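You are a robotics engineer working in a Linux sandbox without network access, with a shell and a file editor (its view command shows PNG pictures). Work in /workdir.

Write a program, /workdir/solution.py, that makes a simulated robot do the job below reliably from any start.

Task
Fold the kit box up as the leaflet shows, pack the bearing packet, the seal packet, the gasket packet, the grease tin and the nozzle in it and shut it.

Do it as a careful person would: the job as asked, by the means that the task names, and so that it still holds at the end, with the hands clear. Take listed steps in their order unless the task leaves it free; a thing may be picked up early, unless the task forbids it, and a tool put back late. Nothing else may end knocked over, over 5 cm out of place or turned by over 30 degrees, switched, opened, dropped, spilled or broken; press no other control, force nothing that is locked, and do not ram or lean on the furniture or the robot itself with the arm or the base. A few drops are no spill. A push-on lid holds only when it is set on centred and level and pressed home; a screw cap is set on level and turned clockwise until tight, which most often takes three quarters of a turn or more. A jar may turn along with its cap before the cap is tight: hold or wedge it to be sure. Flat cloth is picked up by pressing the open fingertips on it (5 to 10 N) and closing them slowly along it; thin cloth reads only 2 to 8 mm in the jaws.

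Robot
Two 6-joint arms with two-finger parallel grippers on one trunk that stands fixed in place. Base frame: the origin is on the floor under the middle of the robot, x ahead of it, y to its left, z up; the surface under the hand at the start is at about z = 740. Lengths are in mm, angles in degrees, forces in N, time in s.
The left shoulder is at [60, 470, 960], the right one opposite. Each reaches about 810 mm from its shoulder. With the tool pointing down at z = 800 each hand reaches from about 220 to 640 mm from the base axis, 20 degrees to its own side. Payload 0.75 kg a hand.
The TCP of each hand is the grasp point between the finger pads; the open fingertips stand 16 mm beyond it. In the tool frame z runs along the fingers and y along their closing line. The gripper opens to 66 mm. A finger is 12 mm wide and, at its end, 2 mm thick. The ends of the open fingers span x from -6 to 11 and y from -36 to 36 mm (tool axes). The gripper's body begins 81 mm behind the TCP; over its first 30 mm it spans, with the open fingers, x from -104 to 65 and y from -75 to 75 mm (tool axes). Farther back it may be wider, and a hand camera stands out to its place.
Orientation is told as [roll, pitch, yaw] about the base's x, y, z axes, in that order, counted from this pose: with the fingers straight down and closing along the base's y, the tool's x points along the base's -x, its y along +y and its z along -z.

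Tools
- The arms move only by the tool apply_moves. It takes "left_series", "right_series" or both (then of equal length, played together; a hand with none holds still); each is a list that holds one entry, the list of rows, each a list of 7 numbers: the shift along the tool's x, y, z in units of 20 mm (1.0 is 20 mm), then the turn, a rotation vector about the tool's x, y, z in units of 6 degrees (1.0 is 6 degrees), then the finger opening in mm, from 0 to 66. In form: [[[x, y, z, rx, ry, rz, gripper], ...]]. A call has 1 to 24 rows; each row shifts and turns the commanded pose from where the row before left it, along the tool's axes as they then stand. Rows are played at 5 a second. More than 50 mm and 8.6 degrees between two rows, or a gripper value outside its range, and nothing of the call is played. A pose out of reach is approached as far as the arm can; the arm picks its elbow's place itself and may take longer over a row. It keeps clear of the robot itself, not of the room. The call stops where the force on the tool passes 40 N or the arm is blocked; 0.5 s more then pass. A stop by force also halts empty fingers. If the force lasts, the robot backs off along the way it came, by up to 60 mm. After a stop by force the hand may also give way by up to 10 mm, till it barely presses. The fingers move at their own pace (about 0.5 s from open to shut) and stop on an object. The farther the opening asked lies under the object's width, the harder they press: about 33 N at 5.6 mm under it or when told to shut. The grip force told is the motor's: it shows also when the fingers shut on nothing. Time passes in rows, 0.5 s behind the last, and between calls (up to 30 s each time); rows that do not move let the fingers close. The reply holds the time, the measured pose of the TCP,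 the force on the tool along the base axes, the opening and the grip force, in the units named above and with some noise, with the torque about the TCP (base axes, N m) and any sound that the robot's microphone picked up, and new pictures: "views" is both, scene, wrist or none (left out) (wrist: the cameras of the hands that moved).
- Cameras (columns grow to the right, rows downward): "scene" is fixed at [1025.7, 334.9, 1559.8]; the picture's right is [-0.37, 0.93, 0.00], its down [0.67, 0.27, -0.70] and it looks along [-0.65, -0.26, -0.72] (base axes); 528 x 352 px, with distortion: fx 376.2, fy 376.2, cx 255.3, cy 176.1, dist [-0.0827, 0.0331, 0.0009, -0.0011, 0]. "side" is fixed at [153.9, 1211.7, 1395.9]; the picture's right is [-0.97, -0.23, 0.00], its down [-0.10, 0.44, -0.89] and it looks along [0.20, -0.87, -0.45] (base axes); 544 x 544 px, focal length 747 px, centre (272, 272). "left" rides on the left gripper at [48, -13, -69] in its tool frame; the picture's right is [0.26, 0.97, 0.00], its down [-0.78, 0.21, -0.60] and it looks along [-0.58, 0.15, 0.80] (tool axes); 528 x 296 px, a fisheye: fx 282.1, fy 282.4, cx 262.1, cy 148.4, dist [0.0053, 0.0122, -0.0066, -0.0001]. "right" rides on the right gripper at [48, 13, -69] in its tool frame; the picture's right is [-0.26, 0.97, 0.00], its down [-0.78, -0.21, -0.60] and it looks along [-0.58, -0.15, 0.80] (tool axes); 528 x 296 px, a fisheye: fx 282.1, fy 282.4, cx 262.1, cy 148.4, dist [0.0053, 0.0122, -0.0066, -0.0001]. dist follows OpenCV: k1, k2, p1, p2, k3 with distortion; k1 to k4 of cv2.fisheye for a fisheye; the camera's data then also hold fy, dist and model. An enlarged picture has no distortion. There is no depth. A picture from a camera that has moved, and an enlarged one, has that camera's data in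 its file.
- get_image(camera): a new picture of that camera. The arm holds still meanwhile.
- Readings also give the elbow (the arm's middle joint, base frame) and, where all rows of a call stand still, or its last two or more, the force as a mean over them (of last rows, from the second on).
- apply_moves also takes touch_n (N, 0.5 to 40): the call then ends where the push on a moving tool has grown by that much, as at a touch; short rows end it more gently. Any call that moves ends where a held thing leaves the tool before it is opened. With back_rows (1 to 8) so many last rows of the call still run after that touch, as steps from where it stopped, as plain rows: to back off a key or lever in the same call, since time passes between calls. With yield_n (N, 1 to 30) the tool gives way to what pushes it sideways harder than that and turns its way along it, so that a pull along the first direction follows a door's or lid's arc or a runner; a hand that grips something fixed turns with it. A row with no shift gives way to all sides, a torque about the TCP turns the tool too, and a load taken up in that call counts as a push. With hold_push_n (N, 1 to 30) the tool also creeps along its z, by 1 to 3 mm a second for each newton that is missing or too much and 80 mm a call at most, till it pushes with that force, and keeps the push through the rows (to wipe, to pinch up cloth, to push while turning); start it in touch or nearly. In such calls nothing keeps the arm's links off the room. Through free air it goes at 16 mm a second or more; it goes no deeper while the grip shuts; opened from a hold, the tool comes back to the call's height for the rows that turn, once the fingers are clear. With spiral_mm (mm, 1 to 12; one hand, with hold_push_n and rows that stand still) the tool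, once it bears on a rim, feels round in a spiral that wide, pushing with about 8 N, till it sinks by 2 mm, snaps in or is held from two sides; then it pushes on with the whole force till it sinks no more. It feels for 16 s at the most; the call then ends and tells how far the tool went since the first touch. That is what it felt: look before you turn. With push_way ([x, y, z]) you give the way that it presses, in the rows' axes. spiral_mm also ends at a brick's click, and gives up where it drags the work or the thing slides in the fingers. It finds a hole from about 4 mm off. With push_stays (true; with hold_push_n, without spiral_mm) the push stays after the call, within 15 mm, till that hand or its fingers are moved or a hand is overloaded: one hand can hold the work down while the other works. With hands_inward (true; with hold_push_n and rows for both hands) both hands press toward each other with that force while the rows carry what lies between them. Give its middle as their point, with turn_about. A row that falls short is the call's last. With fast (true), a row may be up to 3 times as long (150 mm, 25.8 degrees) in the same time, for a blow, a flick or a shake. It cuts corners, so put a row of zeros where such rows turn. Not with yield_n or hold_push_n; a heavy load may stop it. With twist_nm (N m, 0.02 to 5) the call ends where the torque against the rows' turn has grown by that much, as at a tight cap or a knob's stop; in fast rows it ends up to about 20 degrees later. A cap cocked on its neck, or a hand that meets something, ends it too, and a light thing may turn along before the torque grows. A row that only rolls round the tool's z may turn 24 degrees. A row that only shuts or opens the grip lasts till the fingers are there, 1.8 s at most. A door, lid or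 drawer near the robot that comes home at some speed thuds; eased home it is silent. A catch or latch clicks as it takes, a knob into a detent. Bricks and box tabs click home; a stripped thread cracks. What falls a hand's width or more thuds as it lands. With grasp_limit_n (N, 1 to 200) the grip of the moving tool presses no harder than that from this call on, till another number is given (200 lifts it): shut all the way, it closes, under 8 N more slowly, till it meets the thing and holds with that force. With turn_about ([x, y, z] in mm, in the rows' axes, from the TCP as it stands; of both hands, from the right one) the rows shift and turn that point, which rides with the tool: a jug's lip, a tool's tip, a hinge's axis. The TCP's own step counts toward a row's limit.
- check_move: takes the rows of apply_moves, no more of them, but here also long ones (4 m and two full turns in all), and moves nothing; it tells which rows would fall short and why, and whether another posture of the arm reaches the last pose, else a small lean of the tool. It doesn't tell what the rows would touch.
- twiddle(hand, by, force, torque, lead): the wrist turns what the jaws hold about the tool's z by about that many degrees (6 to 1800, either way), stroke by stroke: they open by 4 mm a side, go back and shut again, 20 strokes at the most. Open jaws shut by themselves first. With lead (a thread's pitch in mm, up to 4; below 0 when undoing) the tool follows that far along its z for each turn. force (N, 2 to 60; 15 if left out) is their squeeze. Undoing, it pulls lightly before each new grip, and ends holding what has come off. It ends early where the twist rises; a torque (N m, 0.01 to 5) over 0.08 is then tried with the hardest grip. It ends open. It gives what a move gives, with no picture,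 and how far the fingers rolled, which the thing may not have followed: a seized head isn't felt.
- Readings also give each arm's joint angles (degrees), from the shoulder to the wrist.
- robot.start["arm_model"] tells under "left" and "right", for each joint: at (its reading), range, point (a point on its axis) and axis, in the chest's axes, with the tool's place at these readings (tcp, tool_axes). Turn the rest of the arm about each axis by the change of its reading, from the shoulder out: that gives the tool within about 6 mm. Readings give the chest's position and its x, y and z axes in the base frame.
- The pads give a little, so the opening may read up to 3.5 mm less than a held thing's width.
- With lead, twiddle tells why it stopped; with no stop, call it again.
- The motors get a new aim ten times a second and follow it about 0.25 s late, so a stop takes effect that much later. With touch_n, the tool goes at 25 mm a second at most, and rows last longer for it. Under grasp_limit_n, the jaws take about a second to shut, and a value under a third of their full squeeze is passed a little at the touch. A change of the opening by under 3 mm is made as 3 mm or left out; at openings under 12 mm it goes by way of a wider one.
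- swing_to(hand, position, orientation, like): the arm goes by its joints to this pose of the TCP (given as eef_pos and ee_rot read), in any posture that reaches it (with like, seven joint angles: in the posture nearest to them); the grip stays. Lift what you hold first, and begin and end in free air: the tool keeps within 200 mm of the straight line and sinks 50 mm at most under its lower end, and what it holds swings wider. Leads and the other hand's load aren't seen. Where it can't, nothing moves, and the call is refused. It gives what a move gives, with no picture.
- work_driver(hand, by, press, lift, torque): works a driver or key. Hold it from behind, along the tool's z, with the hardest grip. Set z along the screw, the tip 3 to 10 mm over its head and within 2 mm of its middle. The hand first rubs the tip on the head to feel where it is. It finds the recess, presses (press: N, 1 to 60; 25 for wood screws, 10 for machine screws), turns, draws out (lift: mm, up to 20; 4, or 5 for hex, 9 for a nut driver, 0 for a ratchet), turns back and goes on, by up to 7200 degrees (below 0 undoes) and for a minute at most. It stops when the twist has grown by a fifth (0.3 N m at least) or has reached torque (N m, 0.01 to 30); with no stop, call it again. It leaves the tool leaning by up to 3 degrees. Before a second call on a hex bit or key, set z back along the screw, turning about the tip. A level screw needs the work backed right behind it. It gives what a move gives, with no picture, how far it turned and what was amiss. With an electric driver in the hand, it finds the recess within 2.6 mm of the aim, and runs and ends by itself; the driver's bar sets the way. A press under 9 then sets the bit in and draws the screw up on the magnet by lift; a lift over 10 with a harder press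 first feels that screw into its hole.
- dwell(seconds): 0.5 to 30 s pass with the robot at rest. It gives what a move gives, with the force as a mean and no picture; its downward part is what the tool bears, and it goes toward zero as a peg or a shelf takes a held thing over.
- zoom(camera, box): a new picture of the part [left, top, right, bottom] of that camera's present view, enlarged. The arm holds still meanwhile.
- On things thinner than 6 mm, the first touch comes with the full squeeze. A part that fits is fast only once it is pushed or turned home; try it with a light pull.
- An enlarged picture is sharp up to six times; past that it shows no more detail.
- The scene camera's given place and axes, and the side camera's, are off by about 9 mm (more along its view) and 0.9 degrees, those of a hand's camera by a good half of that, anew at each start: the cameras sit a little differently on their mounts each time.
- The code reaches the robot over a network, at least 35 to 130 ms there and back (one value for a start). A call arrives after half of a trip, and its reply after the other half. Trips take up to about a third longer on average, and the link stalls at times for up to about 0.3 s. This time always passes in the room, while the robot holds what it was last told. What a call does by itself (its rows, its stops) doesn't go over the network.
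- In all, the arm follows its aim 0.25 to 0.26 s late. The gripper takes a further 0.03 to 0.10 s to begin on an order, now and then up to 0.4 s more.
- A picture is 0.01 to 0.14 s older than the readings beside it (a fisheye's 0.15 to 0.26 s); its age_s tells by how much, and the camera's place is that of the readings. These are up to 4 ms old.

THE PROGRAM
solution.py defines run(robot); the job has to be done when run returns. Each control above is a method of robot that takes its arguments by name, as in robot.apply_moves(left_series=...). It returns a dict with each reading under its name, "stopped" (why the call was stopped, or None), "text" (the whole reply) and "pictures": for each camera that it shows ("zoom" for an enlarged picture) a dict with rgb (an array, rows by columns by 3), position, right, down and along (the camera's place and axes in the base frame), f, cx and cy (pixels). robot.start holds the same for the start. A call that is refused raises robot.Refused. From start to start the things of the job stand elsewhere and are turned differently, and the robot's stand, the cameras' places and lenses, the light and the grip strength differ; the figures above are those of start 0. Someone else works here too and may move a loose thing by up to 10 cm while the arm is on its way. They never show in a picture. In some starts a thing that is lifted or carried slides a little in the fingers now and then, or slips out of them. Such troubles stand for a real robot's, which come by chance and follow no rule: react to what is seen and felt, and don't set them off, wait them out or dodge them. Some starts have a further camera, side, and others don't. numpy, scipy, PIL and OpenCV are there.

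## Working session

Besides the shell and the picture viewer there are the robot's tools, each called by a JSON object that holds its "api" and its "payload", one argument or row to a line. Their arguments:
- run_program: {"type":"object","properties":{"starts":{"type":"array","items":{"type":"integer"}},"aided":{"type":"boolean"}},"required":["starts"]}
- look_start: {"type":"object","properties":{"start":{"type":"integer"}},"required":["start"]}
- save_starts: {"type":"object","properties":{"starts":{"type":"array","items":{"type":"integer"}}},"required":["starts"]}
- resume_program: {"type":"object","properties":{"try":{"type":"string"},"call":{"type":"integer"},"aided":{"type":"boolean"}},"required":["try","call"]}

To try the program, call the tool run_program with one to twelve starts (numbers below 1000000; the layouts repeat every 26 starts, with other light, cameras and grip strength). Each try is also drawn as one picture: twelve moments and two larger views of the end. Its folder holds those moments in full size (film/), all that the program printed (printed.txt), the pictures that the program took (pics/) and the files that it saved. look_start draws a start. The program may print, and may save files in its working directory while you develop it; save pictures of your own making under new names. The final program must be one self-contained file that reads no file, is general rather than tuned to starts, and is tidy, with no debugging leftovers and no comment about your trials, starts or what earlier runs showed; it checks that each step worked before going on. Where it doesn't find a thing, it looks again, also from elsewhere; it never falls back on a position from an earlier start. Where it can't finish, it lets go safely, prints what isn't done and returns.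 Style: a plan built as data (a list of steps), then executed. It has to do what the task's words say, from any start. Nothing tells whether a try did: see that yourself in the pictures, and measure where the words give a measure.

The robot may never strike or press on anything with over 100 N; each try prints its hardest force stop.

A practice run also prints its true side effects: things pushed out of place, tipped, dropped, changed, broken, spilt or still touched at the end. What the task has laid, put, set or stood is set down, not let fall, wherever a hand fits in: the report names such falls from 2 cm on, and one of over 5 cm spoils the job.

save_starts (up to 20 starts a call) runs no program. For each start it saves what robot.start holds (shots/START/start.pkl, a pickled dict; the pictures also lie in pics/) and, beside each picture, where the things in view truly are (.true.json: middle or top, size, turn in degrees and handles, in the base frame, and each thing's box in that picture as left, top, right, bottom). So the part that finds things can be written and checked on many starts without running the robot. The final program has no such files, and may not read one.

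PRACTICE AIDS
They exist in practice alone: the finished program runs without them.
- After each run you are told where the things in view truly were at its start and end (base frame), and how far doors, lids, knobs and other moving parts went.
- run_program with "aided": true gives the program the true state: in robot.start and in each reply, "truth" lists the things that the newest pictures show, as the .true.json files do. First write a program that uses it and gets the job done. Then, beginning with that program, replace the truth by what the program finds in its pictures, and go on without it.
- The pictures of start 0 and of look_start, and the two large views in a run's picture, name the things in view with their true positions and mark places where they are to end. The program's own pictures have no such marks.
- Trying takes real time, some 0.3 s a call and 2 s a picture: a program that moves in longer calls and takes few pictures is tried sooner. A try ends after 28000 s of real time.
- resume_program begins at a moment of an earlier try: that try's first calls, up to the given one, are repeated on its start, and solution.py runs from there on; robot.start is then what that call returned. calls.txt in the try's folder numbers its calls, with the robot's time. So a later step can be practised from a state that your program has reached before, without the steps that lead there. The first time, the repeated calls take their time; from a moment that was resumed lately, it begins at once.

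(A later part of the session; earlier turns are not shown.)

```bash
cd /workdir; cat dev/box.py dev/vision.py dev/track.py
```

```text
# ---------------------------------------------------------------- the box

CARD = 3.0
SIDES = {1: "far", -1: "near"}


def both_halves(half):
    return half + [(-x, y) for x, y in half[::-1]]


def panel_table():
    """For each panel: its parent, a point of its crease, the way to its free edge and its outline, all in the flat blank."""
    table = {
        "base": (None, None, None, both_halves([(86.5, 81.5), (86.5, -81.5)])),
        "front wall": ("base", (0, 81.5), (0, 1), both_halves([(87.7, 81.5), (87.7, 128.5)])),
        "wall top": ("front wall", (0, 128.5), (0, 1), both_halves([(83, 128.5), (83, 135.3)])),
        "inner wall": ("wall top", (0, 135.3), (0, 1),
                       both_halves([(83, 135.3), (80.7, 180), (65, 180), (63, 183), (32, 183), (30, 180)])),
        "back wall": ("base", (0, -81.5), (0, -1), both_halves([(86.5, -81.5), (86.5, -129)])),
        "lid": ("back wall", (0, -129), (0, -1), both_halves([(82.3, -129), (82.3, -282.6)])),
        "lid flap": ("lid", (0, -282.6), (0, -1), both_halves([(77, -282.6), (65.7, -321.5)]))}
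    for s, word in SIDES.items():
        for name, parent, (x, y), (dx, dy), outline in [
                ("side", "base", (86.5, 0), (1, 0), [(86.5, 78.6), (133.2, 78.6), (133.2, -78.6), (86.5, -78.6)]),
                ("front ear", word + " side", (110.5, 78.6), (0, 1),
                 [(89.6, 78.6), (89.6, 137.7), (121.5, 137.7), (131.5, 118), (131.5, 78.6)]),
                ("back ear", word + " side", (110.5, -78.6), (0, -1),
                 [(89.6, -78.6), (89.6, -132.7), (121.5, -132.7), (131.5, -113), (131.5, -78.6)]),
                ("wing", "lid", (82.3, -220), (1, 0), [(82.3, -135.5), (90, -137), (100.5, -146.5), (111, -160),
                                                       (121, -178), (121, -260.6), (82.3, -275.3)])]:
            table[f"{word} {name}"] = (parent, (s * x, y), (s * dx, dy), [(s * x, y) for x, y in outline])
    return table


PANELS = panel_table()
FLAPS = list(PANELS)[1:]
FLAP_WIDTH = {"side": 46.7, "wing": 38.7, "flap": 38.9, "wall": 44.7, "top": 51.5}


class Box:
    """The box as last seen: its place on the bench and the angle of each crease.

    In its own frame x points away from the robot and y to the front wall, whichever way round it lies."""

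    def __init__(self, place, angles=None):
        self.place = np.array(place, float)
        self.angles = dict(angles or dict.fromkeys(FLAPS, 0.0))
        self.flip = 1 if abs(wrap(place[2])) < 90 else -1

    def base(self):
        return on_bench(*self.place) * Pose(np.zeros(3), np.diag([self.flip, 1.0, 1.0]))

    def frames(self, changes=None):
        """For each panel the pose that takes it from the flat blank to where it is, or would be with other angles."""
        frames, angles = {"base": self.base()}, {**self.angles, **(changes or {})}
        for name in FLAPS:
            parent, point, out, _ = PANELS[name]
            fold = Pose(np.zeros(3), np.eye(3)).about(vec(*point, CARD / 2), vec(out[1], -out[0], 0), angles[name])
            frames[name] = frames[parent] * fold
        return frames

    def at(self, x, y, z=0.0):
        return self.base()(vec(x, y, z))

    def way(self, x, y, z=0.0):
        return self.base().R @ vec(x, y, z)


# ---------------------------------------------------------------- cameras

class View:
    """A picture with its camera's lens and pose."""

    def __init__(self, picture, pose=None):
        self.rgb = picture["rgb"]
        self.lens = {key: picture.get(key) for key in ("f", "fy", "cx", "cy", "dist", "model")}
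        self.pose = pose or Pose(picture["position"], np.column_stack([picture[k] for k in ("right", "down", "along")]))

    def project(self, points, pose=None):
        pose, lens = pose or self.pose, self.lens
        x, y, z = np.moveaxis((points - pose.p) @ pose.R, -1, 0)
        k = lens["dist"]
        if lens["model"] == "fisheye":
            radius = np.hypot(x, y) + 1e-9
            angle = np.minimum(np.arctan2(radius, z), 1.6)
            scale = angle * (1 + k[0] * angle**2 + k[1] * angle**4 + k[2] * angle**6 + k[3] * angle**8) / radius
            x, y = x * scale, y * scale
        else:
            x, y = x / np.maximum(z, 1), y / np.maximum(z, 1)
            if k is not None:
                r2 = np.minimum(x * x + y * y, 2)
                scale = 1 + k[0] * r2 + k[1] * r2**2 + k[4] * r2**3
                x, y = (x * scale + 2 * k[2] * x * y + k[3] * (r2 + 2 * x * x),
                        y * scale + k[2] * (r2 + 2 * y * y) + 2 * k[3] * x * y)
        return np.stack([lens["cx"] + lens["f"] * x, lens["cy"] + (lens["fy"] or lens["f"]) * y], -1)


def sample(image, pixels, outside=None):
    """The image's values at an array of pixels."""
    grid = np.clip(pixels, -1e4, 1e4).astype("f4").reshape(len(pixels), -1, 2)
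    border = {"borderMode": cv2.BORDER_REPLICATE} if outside is None else {"borderValue": (outside,) * 3}
    return cv2.remap(image, grid, None, cv2.INTER_LINEAR, **border).reshape(pixels.shape[:-1] + image.shape[2:])


def peaks(response, offsets, reach):
    """For each row of edge responses the offset and the height of its best peak, near ones preferred."""
    k = np.clip(np.argmax(response * np.exp(-0.5 * (offsets / reach) ** 2), 1), 1, len(offsets) - 2)
    before, at, after = (response[np.arange(len(k)), k + d] for d in (-1, 0, 1))
    shift = np.clip(0.5 * (before - after) / np.minimum(before - 2 * at + after, -1e-6), -1, 1)
    return offsets[k] + shift * (offsets[1] - offsets[0]), at * (before > 0) * (after > 0)


def normals(view, points, ahead, pose):
    """Pixels of edge points, and the unit normals there (to the right of the way ahead)."""
    pixels = view.project(points, pose)
    way = view.project(ahead, pose) - pixels
    way /= np.linalg.norm(way, axis=1, keepdims=True) + 1e-9
    return pixels, np.column_stack([-way[:, 1], way[:, 0]])


def refine(error, start, prior, weights, scale, steps):
    """Robust Gauss-Newton from 'start' with the prior information 'prior' about zero; gives the data's information too."""
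    x = start
    for _ in range(3):
        miss = error(x)
        slopes = np.column_stack([(error(x + e) - miss) / e.sum() for e in np.diag(steps)])
        weight = weights / (1 + (miss / scale) ** 2) / scale**2
        information = slopes.T @ (slopes * weight[:, None])
        x = x - np.linalg.solve(information + prior, slopes.T @ (weight * miss) + prior @ x)
    return x, information, error(x)


def finger_edges(width):
    """Points along the fingertips' outline in the tool frame, and points a little farther along it."""
    points, ahead = [], []
    for s in (-1, 1):
        y = s * (width / 2 - 0.15)
        for a, b, count in (((14.1, y + s * 15.25, -14), (8.15, y + s * 2, 16), 14), ((8.15, y, 16), (-1.6, y, 16), 5),
                            ((-1.6, y, 16), (-16.2, y + s * 4.1, -24), 12)):
            way = vec(*b) - a
            points += [a + way * share for share in np.linspace(0.12, 0.88, count)]
            ahead += [p + 0.01 * s * way for p in points[-count:]]
    return np.array(points), np.array(ahead)


def fit_fingers(view, mount, width):
    """The camera's offset from 'mount' that lays the fingertips' outline on the picture, with its information."""
    points, ahead = finger_edges(width)
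    light = cv2.GaussianBlur(view.rgb.max(2).astype("f4"), (0, 0), 0.8)
    soft = cv2.GaussianBlur(np.minimum(light, 130), (0, 0), 2.5)
    tries = [np.r_[mount.R @ (a, b, c), 0, 0, 0] for a in np.arange(-12, 13, 2.0) for b in np.arange(-12, 13, 2.0)
             for c in np.arange(-28, 29, 4.0)]

    def contrast(x):
        pixels, normal = normals(view, points, ahead, mount.nudged(x))
        return np.mean(sample(soft, pixels + 3 * normal) - sample(soft, pixels - 3 * normal))

    x = max(tries, key=contrast)
    prior = np.diag(vec(15, 15, 15, 0.6, 0.6, 0.6) ** -2)
    for reach in (12, 6, 3, 3):
        pixels, normal = normals(view, points, ahead, mount.nudged(x))
        offsets = np.arange(-reach, reach + 0.1, 0.5)
        profile = sample(light, pixels[:, None] + offsets[:, None] * normal[:, None])
        shift, height = peaks(ndimage.gaussian_filter1d(profile, 2, axis=1, order=1), offsets, reach)
        found = pixels + shift[:, None] * normal
        x, information, miss = refine(lambda y: np.sum((view.project(points, mount.nudged(y)) - found) * normal, 1),
                                      x, prior, height > 4, reach / 4, [0.05] * 6)
    return x, information, np.mean((np.abs(miss) < 1) & (height > 4))


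# ---------------------------------------------------------------- the flat blank

OUTLINE = [[(0, 180), (30, 180), (32, 183), (63, 183), (65, 180), (80.7, 180), (83, 135.3), (83, 128.5), (87.7, 128.5)],
           [(89.6, 128.5), (89.6, 137.7), (121.5, 137.7), (131.5, 118), (131.5, 78.5), (133.2, 78.5), (133.2, -78.7), (131.5, -78.7),
            (131.5, -113), (121.5, -132.7), (89.6, -132.7)],
           [(90, -137), (100.5, -146.5), (111, -160), (121, -178), (121, -260.6), (82.3, -275.3), (82.3, -282.6),
            (77, -282.6), (65.7, -321.5), (0, -321.5)]]
CUTS = [[(87.7, 128.5), (87.7, 84)], [(89.6, 84), (89.6, 128.5)], [(89.6, -132.7), (89.6, -84)], [(86.5, -84), (86.5, -129)],
        [(29.2, 72.5), (65.8, 72.5), (65.8, 77.2), (29.2, 77.2), (29.2, 72.5)]]


def blank_edges(lines):
    points, ahead = [], []
    for line in lines:
        for a, b in zip(line, line[1:]):
            way = vec(*b, 3) - vec(*a, 3)
            count = int(np.linalg.norm(way) / 4)
            for share in (np.arange(count) + 0.5) / max(count, 1):
                p = vec(*a, 3) + way * share
                points += [p, p * (-1, 1, 1)]
                ahead += [p - 0.5 * unit(way), (p + 0.5 * unit(way)) * (-1, 1, 1)]
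    return np.array(points), np.array(ahead)


def dark_mask(rgb):
    dark = (cv2.GaussianBlur(rgb.max(2), (0, 0), 1) < 55).astype("u1")
    return cv2.dilate(cv2.morphologyEx(dark, cv2.MORPH_OPEN, np.ones((7, 7), "u1")), np.ones((9, 9), "u1"))


def fit_blank(view, camera, doubt):
    """The camera's pose in the flat blank's frame, starting from 'camera', with its information and the edge points found."""
    brown = cv2.GaussianBlur(view.rgb[..., 0].astype("f4") - view.rgb[..., 2], (0, 0), 0.7)
    brown /= np.percentile(brown, 92)
    hidden = dark_mask(view.rgb).astype("f4")
    x, prior = np.zeros(6), np.diag(doubt**-2.0)
    for reach, blur in ((50, 3), (35, 3), (20, 2), (12, 1.5), (8, 1), (4, 0.7), (3, 0.7), (3, 0.7)):
        points, ahead = blank_edges(OUTLINE + (CUTS if reach < 10 else []))
        pixels, normal = normals(view, points, ahead, camera.nudged(x))
        offsets = np.arange(-reach, reach + 0.1, 0.5)
        grid = pixels[:, None] + offsets[:, None] * normal[:, None]
        response = -5 * blur * ndimage.gaussian_filter1d(sample(brown, grid), 2 * blur, axis=1, order=1)
        shift, height = peaks(response * (sample(hidden, grid, 1) == 0), offsets, reach)
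        found = pixels + shift[:, None] * normal
        x, information, miss = refine(lambda y: np.sum((view.project(points, camera.nudged(y)) - found) * normal, 1),
                                      x, prior, height > 0.25, reach / 4, [0.05] * 6)
    good = (height > 0.25) & (np.abs(miss) < 1.2)
    return camera.nudged(x), information, good.sum(), good.sum() / max(1, np.sum(sample(hidden, pixels, 1) == 0))


def find_blank(views):
    """The flat blank's place and turn from fixed cameras, and how well its shape fits there."""
    step = 3.0
    xs, ys = np.meshgrid(np.arange(0, 950, step), np.arange(-700, 700, step), indexing="ij")
    votes = 0
    for view in views:
        top = sample(view.rgb, view.project(np.dstack([xs, ys, xs * 0 + BENCH_Z + 2])), 0).astype("f4")
        red, green, blue = np.moveaxis(top, -1, 0)
        votes = votes + 1.0 * ((red > 1.05 * green) & (red > 1.3 * blue) & (red > 70)) - 1.0 * ((green > 1.08 * red) & (green > 60))
    half = np.array(sum(OUTLINE, []), float)
    shape = np.vstack([half, half[::-1] * (-1, 1)]) + (0, 70)
    best = (-1,)
    for yaw in range(-180, 180, 3):
        inside = np.zeros((201, 201), "u1")
        cv2.fillPoly(inside, [np.round((shape @ turn(EZ, yaw)[:2, :2].T)[:, ::-1] / step * 8 + 800).astype("i4")], 1, shift=3)
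        rim = cv2.dilate(inside, np.ones((13, 13), "u1")) - inside
        kernel = inside.astype("f4") - rim
        score = cv2.filter2D(votes.astype("f4"), -1, kernel, borderType=cv2.BORDER_CONSTANT) / np.abs(kernel).sum()
        i, j = np.unravel_index(np.argmax(score), score.shape)
        if score[i, j] > best[0]:
            best = (score[i, j], vec(xs[i, j], ys[i, j], 0) + turn(EZ, yaw) @ vec(0, 70, 0), yaw)
    return vec(best[1][0], best[1][1], best[2]), best[0] / len(views)


# ---------------------------------------------------------------- calibration

ERROR_DOUBT = vec(1.2, 1, 1, 3, 2.5, 4, 10, 10, 10, 0.6, 0.6, 0.6, 0.08, 0.1, 0.15, 0.2, 0.2, 0.3)
ERROR_MEAN = np.r_[np.zeros(12), 0.06, 0.03, 0.1, 0.12, 0.1, 0.35]
LOOK_SLOP = vec(0.8, 0.8, 0.8, 0.2, 0.2, 0.2)


def whitener(information, slop):
    return np.linalg.cholesky(np.linalg.inv(np.linalg.inv(information + 1e-4 * np.eye(len(slop))) + np.diag(slop**2))).T


def solve_errors(arms, place, looks, fingers):
    """Both arms' joint offsets, camera mounts and play, and the blank's place, from all looks at the blank so far."""
    def misses(x):
        errors = dict(zip(arms, x[3:].reshape(2, 18)))
        parts = [(x[:3] - place) / (40, 40, 10)] + [(errors[arm] - ERROR_MEAN) / ERROR_DOUBT for arm in arms]
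        parts += [white @ (errors[arm][6:12] - offset) for arm, offset, white in fingers]
        from_bench = on_bench(*x[:3]).inverse()
        for arm, reading, side, camera, white in looks:
            e = errors[arm]
            parts.append(white @ (from_bench * forward(arm.name, reading + e[:6] - e[12:] * side) * arm.mount(e)).minus(camera))
        return np.concatenate(parts)

    fit = least_squares(misses, np.r_[place, arms[0].errors, arms[1].errors], loss="soft_l1", f_scale=2, max_nfev=8)
    for arm, errors in zip(arms, fit.x[3:].reshape(2, 18)):
        arm.errors = errors
    return fit.x[:3], fit.fun[-6 * len(looks):].reshape(-1, 6)


# ---------------------------------------------------------------- following the box while it is folded

def blank_map():
    """For each half millimetre of the flat blank the number of the panel that lies there, else -1."""
    image = np.full((1100, 600), -1, "i2")
    for k, (_, _, _, outline) in enumerate(PANELS.values()):
        cv2.fillPoly(image, [np.round((np.array(outline) + (150, 340)) * 16).astype("i4")], k, shift=3)
    return image


BLANK_MAP = blank_map()


def panel_at(points):
    column, row = np.clip(np.round((points[..., :2] + (150, 340)) * 2), 0, (599, 1099)).astype(int).T
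    return BLANK_MAP[row, column]


def panel_edges():
    """Points round all panels of the flat blank: the panel's number, the point, the way along, the way out, and if it's a cut edge."""
    rows = []
    for k, (name, (parent, _, _, outline)) in enumerate(PANELS.items()):
        corners = [vec(x, y, CARD / 2) for x, y in outline]
        turning = np.sign(cv2.contourArea(np.array(outline, "f4"), True))
        joined = [j for j, (other, entry) in enumerate(PANELS.items()) if other == parent or entry[0] == name]
        for a, b in zip(corners, corners[1:] + corners[:1]):
            count, along = int(np.linalg.norm(b - a) / 4), unit(b - a) * turning
            for share in (np.arange(count) + 0.5) / max(count, 1):
                point, out = a + (b - a) * share, np.cross(along, EZ)
                rows.append((k, point, along, out, panel_at(point + out) not in joined))
    return [np.array(column) for column in zip(*rows)]


EDGE_PANEL, EDGE_POINT, EDGE_ALONG, EDGE_OUT, EDGE_CUT = panel_edges()


def stacked(box):
    frames = box.frames().values()
    return np.array([frame.p for frame in frames]), np.array([frame.R for frame in frames])


def carried_by(frames, panels, points, as_ways=False):
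    return np.einsum("nij,nj->ni", frames[1][panels], points) + (0 if as_ways else frames[0][panels])


def first_card(frames, eye, points):
    """How far beyond each point the ray from the eye first meets card; negative where the point is hidden."""
    span = np.linalg.norm(points - eye, axis=1)
    nearest = np.full(len(points), 1e4)
    for k, (origin, axes) in enumerate(zip(*frames)):
        start, rays = (eye - origin) @ axes, (points - eye) @ axes
        share = (CARD / 2 - start[2]) / (rays[:, 2] + 1e-9)
        met = (panel_at(start + share[:, None] * rays) == k) & (share > 0)
        nearest = np.where(met, np.minimum(nearest, (share - 1) * span), nearest)
    return nearest


class Sight(View):
    """A hand camera's picture, prepared for finding the card's edges."""

    def __init__(self, picture, pose, fingers):
        super().__init__(picture, pose)
        red, green, blue = np.moveaxis(cv2.GaussianBlur(self.rgb.astype("f4"), (0, 0), 0.7), -1, 0)
        tint, maps = (2 * red - green - blue) / (2 * red + green + blue + 40), colour_maps(self.rgb, picture["cast"])
        self.hidden = np.maximum(fingers, cv2.dilate(cv2.morphologyEx(maps["black"], cv2.MORPH_OPEN, disc(5)), disc(3)))
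        bench, card = (np.median(np.r_[tint[(maps[name] > 0) & (self.hidden == 0)], usual]) for name, usual in (("bench", -0.2), ("card", 0.2)))
        self.card = np.clip((tint - bench) / (card - bench), 0, 1).astype("f4")
        light = np.log(red + green + 40)
        rough = np.hypot(cv2.Sobel(light, -1, 1, 0), cv2.Sobel(light, -1, 0, 1))
        self.rough = (cv2.GaussianBlur(np.minimum(rough, 1), (0, 0), 1.3) - cv2.GaussianBlur(np.minimum(rough, 1), (0, 0), 5))

    def edges(self, frames, pose, chosen=slice(None)):
        """The edges in sight: their panels, their points in the blank, pixels, outward normals, and which have the bench behind."""
        panels, flat = EDGE_PANEL[chosen], EDGE_POINT[chosen]
        points = carried_by(frames, panels, flat)
        along, out = (carried_by(frames, panels, ways[chosen], True) for ways in (EDGE_ALONG, EDGE_OUT))
        back = pose.p - points
        back /= np.linalg.norm(back, axis=1, keepdims=True)
        facing, rim = np.sum(back * frames[1][panels, :, 2], 1), np.sum(back * out, 1)
        aside = np.cross(along, back)
        aside *= np.sign(np.sum(aside * out, 1) + 1e-9)[:, None] / np.linalg.norm(aside, axis=1, keepdims=True)
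        behind = first_card(frames, pose.p, points + 3.5 * aside)
        bare = behind > 5e3
        height = CARD / 2 * np.sign(facing) * np.where(rim < 0, 1, np.where(bare, -1, 0))
        flat = flat + height[:, None] * EZ
        points = carried_by(frames, panels, flat)
        pixels, normal = normals(self, points, points + along, pose)
        normal *= np.sign(np.sum(normal * (self.project(points + aside, pose) - pixels), 1))[:, None]
        seen = (bare | (EDGE_CUT[chosen] & (behind > 5))) & (first_card(frames, pose.p, points - 2 * aside) > -6)
        seen &= sample(self.hidden, pixels, 1) == 0
        return panels[seen], flat[seen], pixels[seen], normal[seen], bare[seen]

    def responses(self, pixels, normal, bare, offsets, blur=1.5):
        """How much the picture looks like such an edge, from 0 to 1, at these offsets along the normals."""
        grid = pixels[:, None] + offsets[:, None] * normal[:, None]
        step = sample(self.card, grid - blur * normal[:, None]) - sample(self.card, grid + blur * normal[:, None])
        return np.where(bare[:, None], 1.15 * step, sample(self.rough, grid) / 0.25) * (sample(self.hidden, grid, 1) == 0)

    def agreement(self, frames, pose, chosen, slack):
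        """For each edge point in sight, how well the picture bears it out within 'slack' pixels."""
        _, _, pixels, normal, bare = self.edges(frames, pose, chosen)
        if len(pixels) == 0:
            return np.zeros(0)
        return np.clip(self.responses(pixels, normal, bare, np.arange(-slack, slack + 1.0)).max(1), 0, 1) - np.where(bare, 0.4, 0.35)


def find_box(box, sights, reach, swing):
    """Where within 'reach' mm and 'swing' degrees the box's shadow shape best covers the card in the pictures."""
    step = 2.5
    xs, ys = np.meshgrid(*[np.arange(-370 - reach, 370 + reach + 1, step)] * 2, indexing="ij")
    middle, half = box.at(0, -70)[:2], int(370 / step)
    ground = np.dstack([xs + middle[0], ys + middle[1], xs * 0 + BENCH_Z])
    tops = [sample((2 * sight.card - 1) * (1 - sight.hidden), sight.project(ground), 0) for sight in sights]
    best = (-np.inf,)
    for yaw in np.arange(-swing, swing + 1, 3.0):
        turned, score = Box(box.place + (0, 0, yaw), box.angles), 0
        for sight, top in zip(sights, tops):
            shape, eye = np.zeros((2 * half + 1,) * 2, "u1"), sight.pose.p
            for name, frame in turned.frames().items():
                corners = frame([(x, y, CARD / 2) for x, y in PANELS[name][3]])
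                corners = eye + (corners - eye) * (eye[2] - BENCH_Z) / np.maximum(eye[2] - corners[:, 2:], 20)
                cv2.fillPoly(shape, [np.round(((corners[:, 1::-1] - middle[::-1]) / step + half) * 8).astype("i4")], 1, shift=3)
            inner = shape - 0.7 * cv2.erode(shape, np.ones((15, 15), "u1"))
            rim = cv2.dilate(shape, np.ones((15, 15), "u1")) - shape
            score = score + cv2.matchTemplate(top, (inner - rim).astype("f4"), cv2.TM_CCORR)
        i, j = np.unravel_index(np.argmax(score), score.shape)
        if score[i, j] > best[0]:
            best = (score[i, j], turned.place + (i * step - reach, j * step - reach, 0))
    return Box(best[1], box.angles)


def fit_box(box, sights, doubts, reaches):
    """Lay the box's edges on the pictures; the angles named in 'doubts' and the cameras may give. Gives the box and the cameras."""
    names = list(doubts)
    prior = np.diag(np.r_[30, 30, 10, list(doubts.values()), np.tile(LOOK_SLOP, len(sights))] ** -2.0)

    def state(x):
        angles = {name: box.angles[name] + change for name, change in zip(names, x[3:])}
        return (Box(box.place + x[:3], {**box.angles, **angles}),
                [sight.pose.nudged(six) for sight, six in zip(sights, x[3 + len(names):].reshape(-1, 6))])

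    x = np.zeros(len(prior))
    for reach in reaches:
        now, poses = state(x)
        frames, marks, weights = stacked(now), [], []
        for sight, pose in zip(sights, poses):
            panels, flat, pixels, normal, bare = sight.edges(frames, pose)
            offsets = np.arange(-reach - 1, reach + 1.1, 0.5)
            shift, height = peaks(sight.responses(pixels, normal, bare, offsets), offsets, reach)
            marks.append((panels, flat, pixels + shift[:, None] * normal, normal))
            weights.append((height > 0.4) * np.where(bare, 0.3, 0.12 * (reach < 6)))

        def error(y):
            moved, cameras = state(y)
            laid = stacked(moved)
            return np.concatenate([np.sum((sight.project(carried_by(laid, panels, flat), camera) - found) * normal, 1)
                                   for sight, camera, (panels, flat, found, normal) in zip(sights, cameras, marks)])

        x, _, _ = refine(error, x, prior, np.concatenate(weights), max(reach / 4, 0.7), [0.05] * len(x))
    return state(x)


def carried_panels(name):
    return [name] + [each for child, entry in PANELS.items() if entry[0] == name for each in carried_panels(child)]


def agreement(box, sights, poses, names, slack=1):
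    """How well the pictures bear out each edge point of these panels."""
    chosen, frames = np.isin(EDGE_PANEL, [list(PANELS).index(name) for name in names]), stacked(box)
    return np.concatenate([sight.agreement(frames, pose, chosen, slack) for sight, pose in zip(sights, poses)])


def scan_creases(box, sights, poses, names, gain=0.0):
    """Set one crease, or two that follow each other, to the angles that the pictures bear out best, if that gains enough."""
    if len(names) == 1:
        tries, slack = np.arange(-24 if "ear" in names[0] else -2, 125, 2.0)[:, None], 1
    else:
        tries, slack = np.array(np.meshgrid(*[box.angles[name] + np.arange(-32, 33, 4.0) for name in names])).reshape(2, -1).T, 2
    scores = [agreement(Box(box.place, {**box.angles, **dict(zip(names, angles))}), sights, poses, carried_panels(names[0]), slack).sum()
              for angles in tries]
    if max(scores) > agreement(box, sights, poses, carried_panels(names[0]), slack).sum() + gain:
        box.angles.update(zip(names, tries[np.argmax(scores)]))


def track_box(box, sights, loose, worked, reach, swing):
    """The box in new pictures and the share of its edges that is found. Only the 'loose' creases may have moved, most of all
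    the groups of them in 'worked'."""
    box, handled = find_box(box, sights, reach, swing), sum(worked, ())
    box, poses = fit_box(box, sights, {}, (10, 6, 3))
    for names in worked:
        scan_creases(box, sights, poses, names)
    for name in loose:
        found = agreement(box, sights, poses, [name])
        if len(found) > 15 and np.mean(found > 0) < 0.45 and name not in handled:
            scan_creases(box, sights, poses, (name,), 12)
    box, poses = fit_box(box, sights, {name: 5 for name in handled}, (6, 3))
    for names in worked:
        scan_creases(box, sights, poses, names, 2)
    box, poses = fit_box(box, sights, {name: 6 if name in handled else 1.5 if box.angles[name] > 4 else 0.3 for name in loose}, (4, 3, 2))
    box.poses = poses  # dev
    return box, np.mean(agreement(box, sights, poses, PANELS) > 0)
```

```bash
cd /workdir; cat dev/parts.py dev/job.py dev/calib.py dev/plan.py
```

```text
# ---------------------------------------------------------------- finding the parts

def ring(radius, height):
    return [(radius * np.cos(a), radius * np.sin(a), height) for a in np.linspace(0, 2 * np.pi, 24, endpoint=False)]


def disc(radius):
    return cv2.getStructuringElement(cv2.MORPH_ELLIPSE, (2 * int(radius) + 1,) * 2)


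def block(size):
    return [(x * size[0] / 2, y * size[1] / 2, z * size[2]) for x in (-1, 1) for y in (-1, 1) for z in (0, 1)]


class Part:
    """A thing to be packed: its size, its colour, its place in the box and where it was last seen (x, y, turn)."""

    def __init__(self, name, size, colour, slot, tips, shape=None):
        self.name, self.size, self.colour, self.slot, self.tips = name, vec(*size), colour, slot, tips
        self.round = shape is not None
        self.shape = np.array(shape or block(size), float)
        self.outside = np.array(sum((ring(size[0] / 2, z) for z in (2, size[2])), []) if self.round else
                                [(a + b) / 2 for a in self.shape for b in self.shape])
        self.place, self.floor, self.lifted, self.fallen = None, 0.0, False, False

    def yaws(self):
        return [0] if self.round else np.arange(0, 90 if self.size[0] == self.size[1] else 180, 3.0)


def kit():
    return {part.name: part for part in [
        Part("bearing packet", (46, 46, 28), "yellow", (-48, 19), 7),
        Part("seal packet", (40, 40, 26), "blue", (6, 22), 7),
        Part("gasket packet", (36, 52, 18), "red", (54, 16), 4),
        Part("grease tin", (43, 43, 22), "green and white", (-33, -37), 6, ring(20.3, 22)),
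        Part("nozzle", (34, 34, 30), "black", (28, -38), 2.5, ring(17, 0) + ring(17, 9) + ring(6, 30))]}


def shades(rgb):
    """The smoothed picture, and its hue, strength and light."""
    smooth = cv2.GaussianBlur(rgb.astype("f4") / 255, (0, 0), 0.7)
    return smooth, *np.moveaxis(cv2.cvtColor(smooth, cv2.COLOR_RGB2HSV), -1, 0)


def card_strength(pictures):
    """How strong the card's colour is in a camera's pictures of the blank, which tells that camera's cast."""
    _, hue, strength, light = shades(np.vstack(pictures))
    return float(np.median(np.r_[strength[(hue > 22) & (hue < 60) & (strength > 0.08) & (light > 0.45)], USUAL_CAST]))


def colour_maps(rgb, cast=USUAL_CAST):
    """For each colour that matters, how far each pixel has it."""
    smooth, hue, strength, light = shades(rgb)
    lit, rich = light > 0.1, min(cast + 0.24, 0.62)
    bench = (hue > 95) & (hue < 178) & (strength > 0.14) & lit
    card = (hue > 16) & (hue < 64) & (strength > min(0.6 * cast, 0.22)) & (strength < np.where(hue > 43, rich, 0.85)) & lit
    card = ndimage.binary_opening(card, np.ones((3, 3)))
    usual = np.median(light[(bench | card) & (light > 0.25)]) if np.any((bench | card) & (light > 0.25)) else 0.5
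    streaks = cv2.morphologyEx(smooth[..., 2], cv2.MORPH_TOPHAT, np.ones((9, 9), "u1")) / usual
    greenness = smooth[..., 1] / (smooth[..., 0] + smooth[..., 2] + 0.1)
    vivid = bench & (light > 0.6 * usual) & (greenness > 1.2 * np.median(np.r_[greenness[bench], 0.75]))
    maps = {"yellow": (hue > 43) & (hue < 72) & (strength > rich) & lit,
            "blue": (hue > 200) & (hue < 250) & (strength > 0.38) & lit,
            "red": ((hue > 340) | (hue < 12)) & (strength > 0.55) & lit,
            "black": (light < 0.62 * usual) & (strength * light < 0.075) & ~((bench | card) & (strength > 0.3)),
            "green and white": vivid | (streaks > 0.1) | ((strength < 0.17) & (light > usual)),
            "bench": bench, "card": card, "ground": bench | card, "thing": ~(bench | card), "seen": light >= 0}
    maps["packet"] = maps["yellow"] | maps["blue"] | maps["red"]
    return {name: pixels.astype("f4") for name, pixels in maps.items()}


def finger_mask(pictures):
    """The pixels that the open fingers cover in all pictures of a hand's camera."""
    dark = (np.mean([colour_maps(rgb)["black"] for rgb in pictures], 0) > 0.7).astype("u1")
    return cv2.dilate(cv2.morphologyEx(dark, cv2.MORPH_OPEN, np.ones((5, 5), "u1")), np.ones((7, 7), "u1")).astype("f4")


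class Survey(View):
    """A hand camera's picture, sorted by colour."""

    def __init__(self, picture, pose, fingers):
        super().__init__(picture, pose)
        self.maps = {name: pixels * (1 - fingers) for name, pixels in colour_maps(self.rgb, picture["cast"]).items()}

    def from_above(self, middle, reach, step, height, *colours):
        """These colours' maps, laid on a level square about 'middle'."""
        xs, ys = np.meshgrid(*[np.arange(-reach, reach + step / 2, step)] * 2, indexing="ij")
        pixels = self.project(np.dstack([xs + middle[0], ys + middle[1], xs * 0 + BENCH_Z + height]))
        return [sample(self.maps[colour], pixels, 0) for colour in colours]

    def match(self, part, near, reach, step, floor, yaws):
        """For each turn and each place within 'reach' of a point, how well the part's outline fits there: 1 is perfect."""
        eye, half, level = self.pose.p, int(54 / step), floor + part.shape[:, 2].mean()
        own, body, ground, seen, packet = self.from_above(near, reach + 54, step, level, part.colour, "thing", "ground", "seen", "packet")
        if part.round:
            own = body = cv2.morphologyEx(own, cv2.MORPH_CLOSE, disc(8 / step)) - 2 * packet
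        for yaw in yaws:
            corners = on_bench(*near, yaw)(part.shape + floor * EZ)
            corners = eye + (corners - eye) * (eye[2] - BENCH_Z - level) / (eye[2] - corners[:, 2:])
            hull = cv2.convexHull(np.round(((corners[:, 1::-1] - near[::-1]) / step + half) * 8).astype("i4"))
            inside = cv2.fillConvexPoly(np.zeros((2 * half + 1,) * 2, "u1"), hull, 1, shift=3)
            rim = cv2.dilate(inside, disc(7 / step)) - inside
            filled, coloured, spilt, clear, around = (
                cv2.matchTemplate(image, (mask / mask.sum()).astype("f4"), cv2.TM_CCORR)
                for image, mask in ((body, inside), (own, inside), (body, rim), (ground, rim), (seen, rim)))
            yield ((filled - (1.4 if part.round else 0.7) * np.abs(spilt)) * np.clip(coloured / 0.3, 0, 1) * np.clip(clear / (0.6 * around + 0.01), 0, 1)
                   * np.clip(around * 5 - 3, 0, 1))

    def fit_part(self, part, near, floor):
        scores = np.array(list(self.match(part, near, 16, 1.0, floor, part.yaws())))
        k, i, j = np.unravel_index(np.argmax(scores), scores.shape)
        return scores.max(), np.r_[near + (i - 16, j - 16), part.yaws()[k]]

    def find_part(self, part, middle, reach, floor=0.0):
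        """How well the part fits at the best place within 'reach' of a point, and that place."""
        step, found = 2.0, [(0.0, None)]
        votes = next(self.match(part, middle[:2], reach, step, floor, [0]))
        for _ in range(3):
            i, j = np.unravel_index(np.argmax(votes), votes.shape)
            if votes[i, j] > 0.2:
                found.append(self.fit_part(part, middle[:2] + vec(i, j) * step - reach, floor))
            cv2.circle(votes, (int(j), int(i)), 20, 0, -1)
        score, place = max(found, key=lambda entry: entry[0])
        return self.fit_part(part, place[:2], floor) if score > 0.4 else (score, place)


# ---------------------------------------------------------------- the job's state

HOME_X = 395.0
HOVER = 75.0
CREASE_PAIRS = [("front wall", "inner wall"), ("back wall", "lid")]


class Job:
    """The robot, and what it knows of the box and the parts.

    The fore arm is the one on the front wall's side, the aft arm the one on the lid's."""

    def __init__(self, robot):
        self.rig = Rig(robot, self.obstacles)
        self.parts = kit()
        self.surveys = []
        self.guesses, self.finished = [{}], set()
        self.box = self.home = self.fore = self.aft = None
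        self.calibrated, self.retrying = False, 0

    def adopt(self, box):
        self.box, self.home = box, vec(HOME_X, 0, 90 - 90 * box.flip)
        self.fore, self.aft = self.rig.arms[::box.flip]

    def obstacles(self, but=None):
        """Points on the parts, and on the box's edges as they were seen and as they are expected."""
        points = [np.zeros((1, 3))] + [on_bench(*part.place)(part.outside) for part in self.parts.values()
                                       if part.place is not None and part is not but]
        for guess in self.guesses + [{}] * (self.guesses != [{}]) if self.box else []:
            points.append(carried_by(stacked(Box(self.box.place, {**self.box.angles, **guess})), EDGE_PANEL, EDGE_POINT))
        return np.vstack(points)

    def make_way(self, arm):
        """Take the other hand to its rest, unless it is holding something down."""
        other = self.fore if arm is self.aft else self.aft
        if not np.any(other.push) and np.linalg.norm(other.pose().p - rest_pose(other).p) > 30:
            self.rig.travel(other, rest_pose(other))

    def expect(self, *guesses):
        """Name the creases that are being worked, with the angles at which the next look may find them."""
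        self.guesses = list(guesses)

    def look(self, arm, y=None):
        """Look at the box from two sides, and from farther off if it isn't where it was. Gives the pictures."""
        self.make_way(arm)
        y = (50 if arm is self.fore else -180) if y is None else y
        distance = 310 + max(self.obstacles()[:, 2].max() - BENCH_Z - 70, 0)
        shots, best = [], (None, 0.0)
        for views, reach, swing in ((((10, -5), (-45, -135)), 55, 9), (((-10, -70),), 130, 30)):
            poses = [look_pose(arm, self.box.at(x, y), distance + reach - 55, heading, -20) for x, heading in views]
            for pose in sorted(poses, key=lambda pose: np.linalg.norm(pose.minus(arm.target())[3:])):
                self.rig.travel(arm, pose, 66, rest=1)
                shots.append((*self.rig.picture(arm), arm.fingers))
            sights = [Sight(*shot) for shot in shots]
            for guess in self.guesses:
                loose = [name for name in FLAPS if name not in self.finished and name != "wall top"]
                pairs = [pair for pair in CREASE_PAIRS if pair[0] in guess and pair[0] in loose]
                worked = pairs + [(name,) for name in loose if name in guess and name not in sum(pairs, ())]
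                found = track_box(Box(self.box.place, {**self.box.angles, **guess}), sights, loose, worked, reach, swing)
                best = max(best, found, key=lambda entry: entry[1])
            if best[1] > 0.72:
                break
        log_look(self, arm, best, len(shots))  # dev
        if best[1] < 0.55:
            raise Failed("the box can't be made out")
        self.move_box(best[0].place)
        self.box.angles, self.guesses = best[0].angles, [{}]
        return shots

    def move_box(self, place):
        """Note a new place of the box, and with it of the parts that stand inside."""
        shift = on_bench(*place) * on_bench(*self.box.place).inverse()
        for part in self.parts.values():
            if part.floor:
                part.place = np.r_[shift(vec(*part.place[:2], BENCH_Z))[:2], part.place[2] + place[2] - self.box.place[2]]
        self.box.place = np.array(place, float)

    def free_hands(self):
        """Let go of whatever is held, back the hands out the way their fingers point, the upper one first, and take them to their rests."""
        for arm in sorted(self.rig.arms, key=lambda arm: -arm.pose()(TIP)[2]):
            for _ in range(3):
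                try:
                    here = arm.pose()
                    if clearance(here, arm.width, self.obstacles()) < 30 or here(TIP)[2] < BENCH_Z + 60:
                        opening = min(arm.width + 12, 66) if arm.width > 1.5 else arm.grip
                        self.rig.move(arm, here.shifted(-2 * here.R[:, 2]), opening, rest=2)
                        self.rig.move(arm, here.shifted(-55 * here.R[:, 2] + 10 * EZ), pace=12)
                    self.rig.travel(arm, rest_pose(arm))
                    break
                except (Failed, self.rig.robot.Refused):
                    continue


def rest_pose(arm):
    return Pose([290, 400 * arm.sign, 960], DOWN)


def look_pose(arm, point, distance, heading, slant, roll=0.0):
    """A tool pose whose camera sees 'point' above the fingertips from 'distance' away, tipped outward as far as the reach asks."""
    R, mount = turn(EZ, heading * arm.sign) @ turn(EY, slant) @ turn(EX, roll * arm.sign) @ DOWN, arm.mount()
    upright = Pose(point - R @ (mount.p + distance * mount.R @ unit(vec(0, -0.1, 1))), R)
    poses = [upright.about(point, np.cross(arm.away(point), EZ), tilt) for tilt in (0, 5, -5, 10, -10, 15, -15, 20, 25, 30, 35, 40)]
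    return min(poses, key=lambda pose: max(arm.strain([pose]), 0.85) + (pose.p[0] < 215 and pose.p[2] < 905 and abs(pose.p[1]) < 330))


CALIBRATION_LOOKS = [(0, 0, 300, 0), (-55, -10, 260, 12), (-110, -5, 240, -10), (-150, -25, 230, 15), (-60, -25, 215, -20),
                     (20, -15, 230, 10)]


def find_blank_first(job):
    """Look for the flat blank with the fixed cameras, and with the hands' too if those don't show it well."""
    rig = job.rig
    for arm in rig.arms:
        rig.swing(arm, rest_pose(arm))
    views = [View(rig.robot.get_image(camera=name)["pictures"][name]) for name in ("scene", "side") if name in rig.robot.start["pictures"]]
    place, score = find_blank(views)
    if score < 0.45:
        for arm in rig.arms:
            rig.travel(arm, look_pose(arm, vec(420, 40 * arm.sign, BENCH_Z), 420, -60, -5), 66, rest=1)
            views.append(View(*rig.picture(arm)))
            rig.travel(arm, rest_pose(arm))
        place, score = find_blank(views)
    log("blank", place, score)  # dev
    if score < 0.15:
        raise Failed("the blank isn't to be seen")
    job.adopt(Box(place))


def calibrate(job):
    """Look at the flat blank from all sides with both hands, which tells the arms' errors and the blank's place."""
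    rig, place, looks, fingers = job.rig, job.box.place, [], []
    for arm in rig.arms:
        pictures = []
        for k, (heading, slant, distance, roll) in enumerate(CALIBRATION_LOOKS):
            blank = on_bench(*place)
            point = max((blank(vec(x, y, 0)) for x in (-1, 1) for y in (20, -130)), key=lambda p: p[1] * arm.sign)
            rig.travel(arm, look_pose(arm, np.maximum(point, (340, -999, 0)), distance, heading, slant, roll), 66, rest=1)
            view = View(rig.picture(arm)[0])
            pictures.append(view.rgb)
            if k == 0:
                offset, information, share = fit_fingers(view, arm.mount(np.zeros(18)), arm.width)
                log("fingers", offset, share)  # dev
                if share > 0.6:
                    fingers.append((arm, offset, whitener(information, vec(0.3, 0.3, 0.3, 0.1, 0.1, 0.1))))
                    arm.errors[6:12] = offset
            doubt = vec(15, 15, 15, 4, 4, 4) / (1 + k)**0.5
            camera, information, count, share = fit_blank(view, blank.inverse() * arm.pose() * arm.mount(), doubt)
            if count > 60 and share > 0.5:
                looks.append((arm, arm.reading, arm.side, camera, whitener(information, LOOK_SLOP)))
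                place, misses = solve_errors(rig.arms, place, looks, fingers)
            else: log("look lost", k, count, share)  # dev
        arm.fingers, arm.cast = finger_mask(pictures), card_strength(pictures)
        rig.travel(arm, rest_pose(arm))
        if sum(look[0] is arm for look in looks) < 3:
            raise Failed(f"the {arm.name} camera doesn't make out the blank")
        log(arm.name, place, arm.errors[:12].round(1).tolist(), misses.std().round(2), round(arm.cast, 2))  # dev
    job.adopt(Box(place))
    job.calibrated = True


# ---------------------------------------------------------------- the plan

def rest(job):
    for arm in job.rig.arms:
        job.rig.travel(arm, rest_pose(arm))


PLAN = [
    ("find the blank", find_blank_first),
    ("learn the arms' errors from it", calibrate),
    ("find the parts", find_parts),
    ("clear the working place", clear_bench),
    ("slide the blank there", centre_box),
    ("fold the near side up", raise_flap, "near side", 160, 80),
    ("crease the far side", break_far_crease),
    ("fold the far side up", raise_flap, "far side", 160, 80),
    ("stand the near side upright again", raise_flap, "near side", 160, 79),
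    ("fold the front ears in", fold_ears, "front", 82),
    ("fold the back ears in", fold_ears, "back", 83),
    ("crease the inner wall", raise_flap, "inner wall", 125, 55),
    ("crease the wall top", crease_wall_top),
    ("fold the front wall up", raise_front_wall),
    ("fold the wall top and the inner wall down till the tabs click", lock_front_wall),
    ("crease the lid flap", crease_flap),
    ("crease the near wing", raise_flap, "near wing", 162, 85.5),
    ("crease the far wing", raise_flap, "far wing", 162, 85.5),
    ("fold the back wall up", raise_back_wall),
    ("pack the bearing packet", pack, "bearing packet"),
    ("pack the seal packet", pack, "seal packet"),
    ("pack the gasket packet", pack, "gasket packet"),
    ("pack the grease tin", pack, "grease tin"),
    ("pack the nozzle", pack, "nozzle"),
    ("shut the lid", shut_lid),
    ("take the hands clear", rest),
]
TRIES = 4


def attempt(job, words, step, *arguments):
    """Do one step; after a mishap let go, look at the box afresh and try again. False if it can't be done."""
    for job.retrying in range(TRIES):
        try:
            if job.retrying:
                job.free_hands()
                if job.calibrated:
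                    job.look(job.fore, -50)
            step(job, *arguments)
            return True
        except Exception as trouble:
            print(f"{words}: {trouble}")
            log("TROUBLE", job.rig.robot.n, words, "-", repr(trouble)[:150], [f"{f.name}:{f.lineno}" for f in traceback.extract_tb(trouble.__traceback__)[2:-1]])  # dev
    return False


def run(robot):
    job = Job(robot)
    for number, step in enumerate(PLAN):
        if skip_step(job, number): continue  # dev
        if not attempt(job, *step):
            job.free_hands()
            print("Not done: " + "; ".join(words for words, *_ in PLAN[number:]))
            return
    print("The box is folded, packed and shut.")
```

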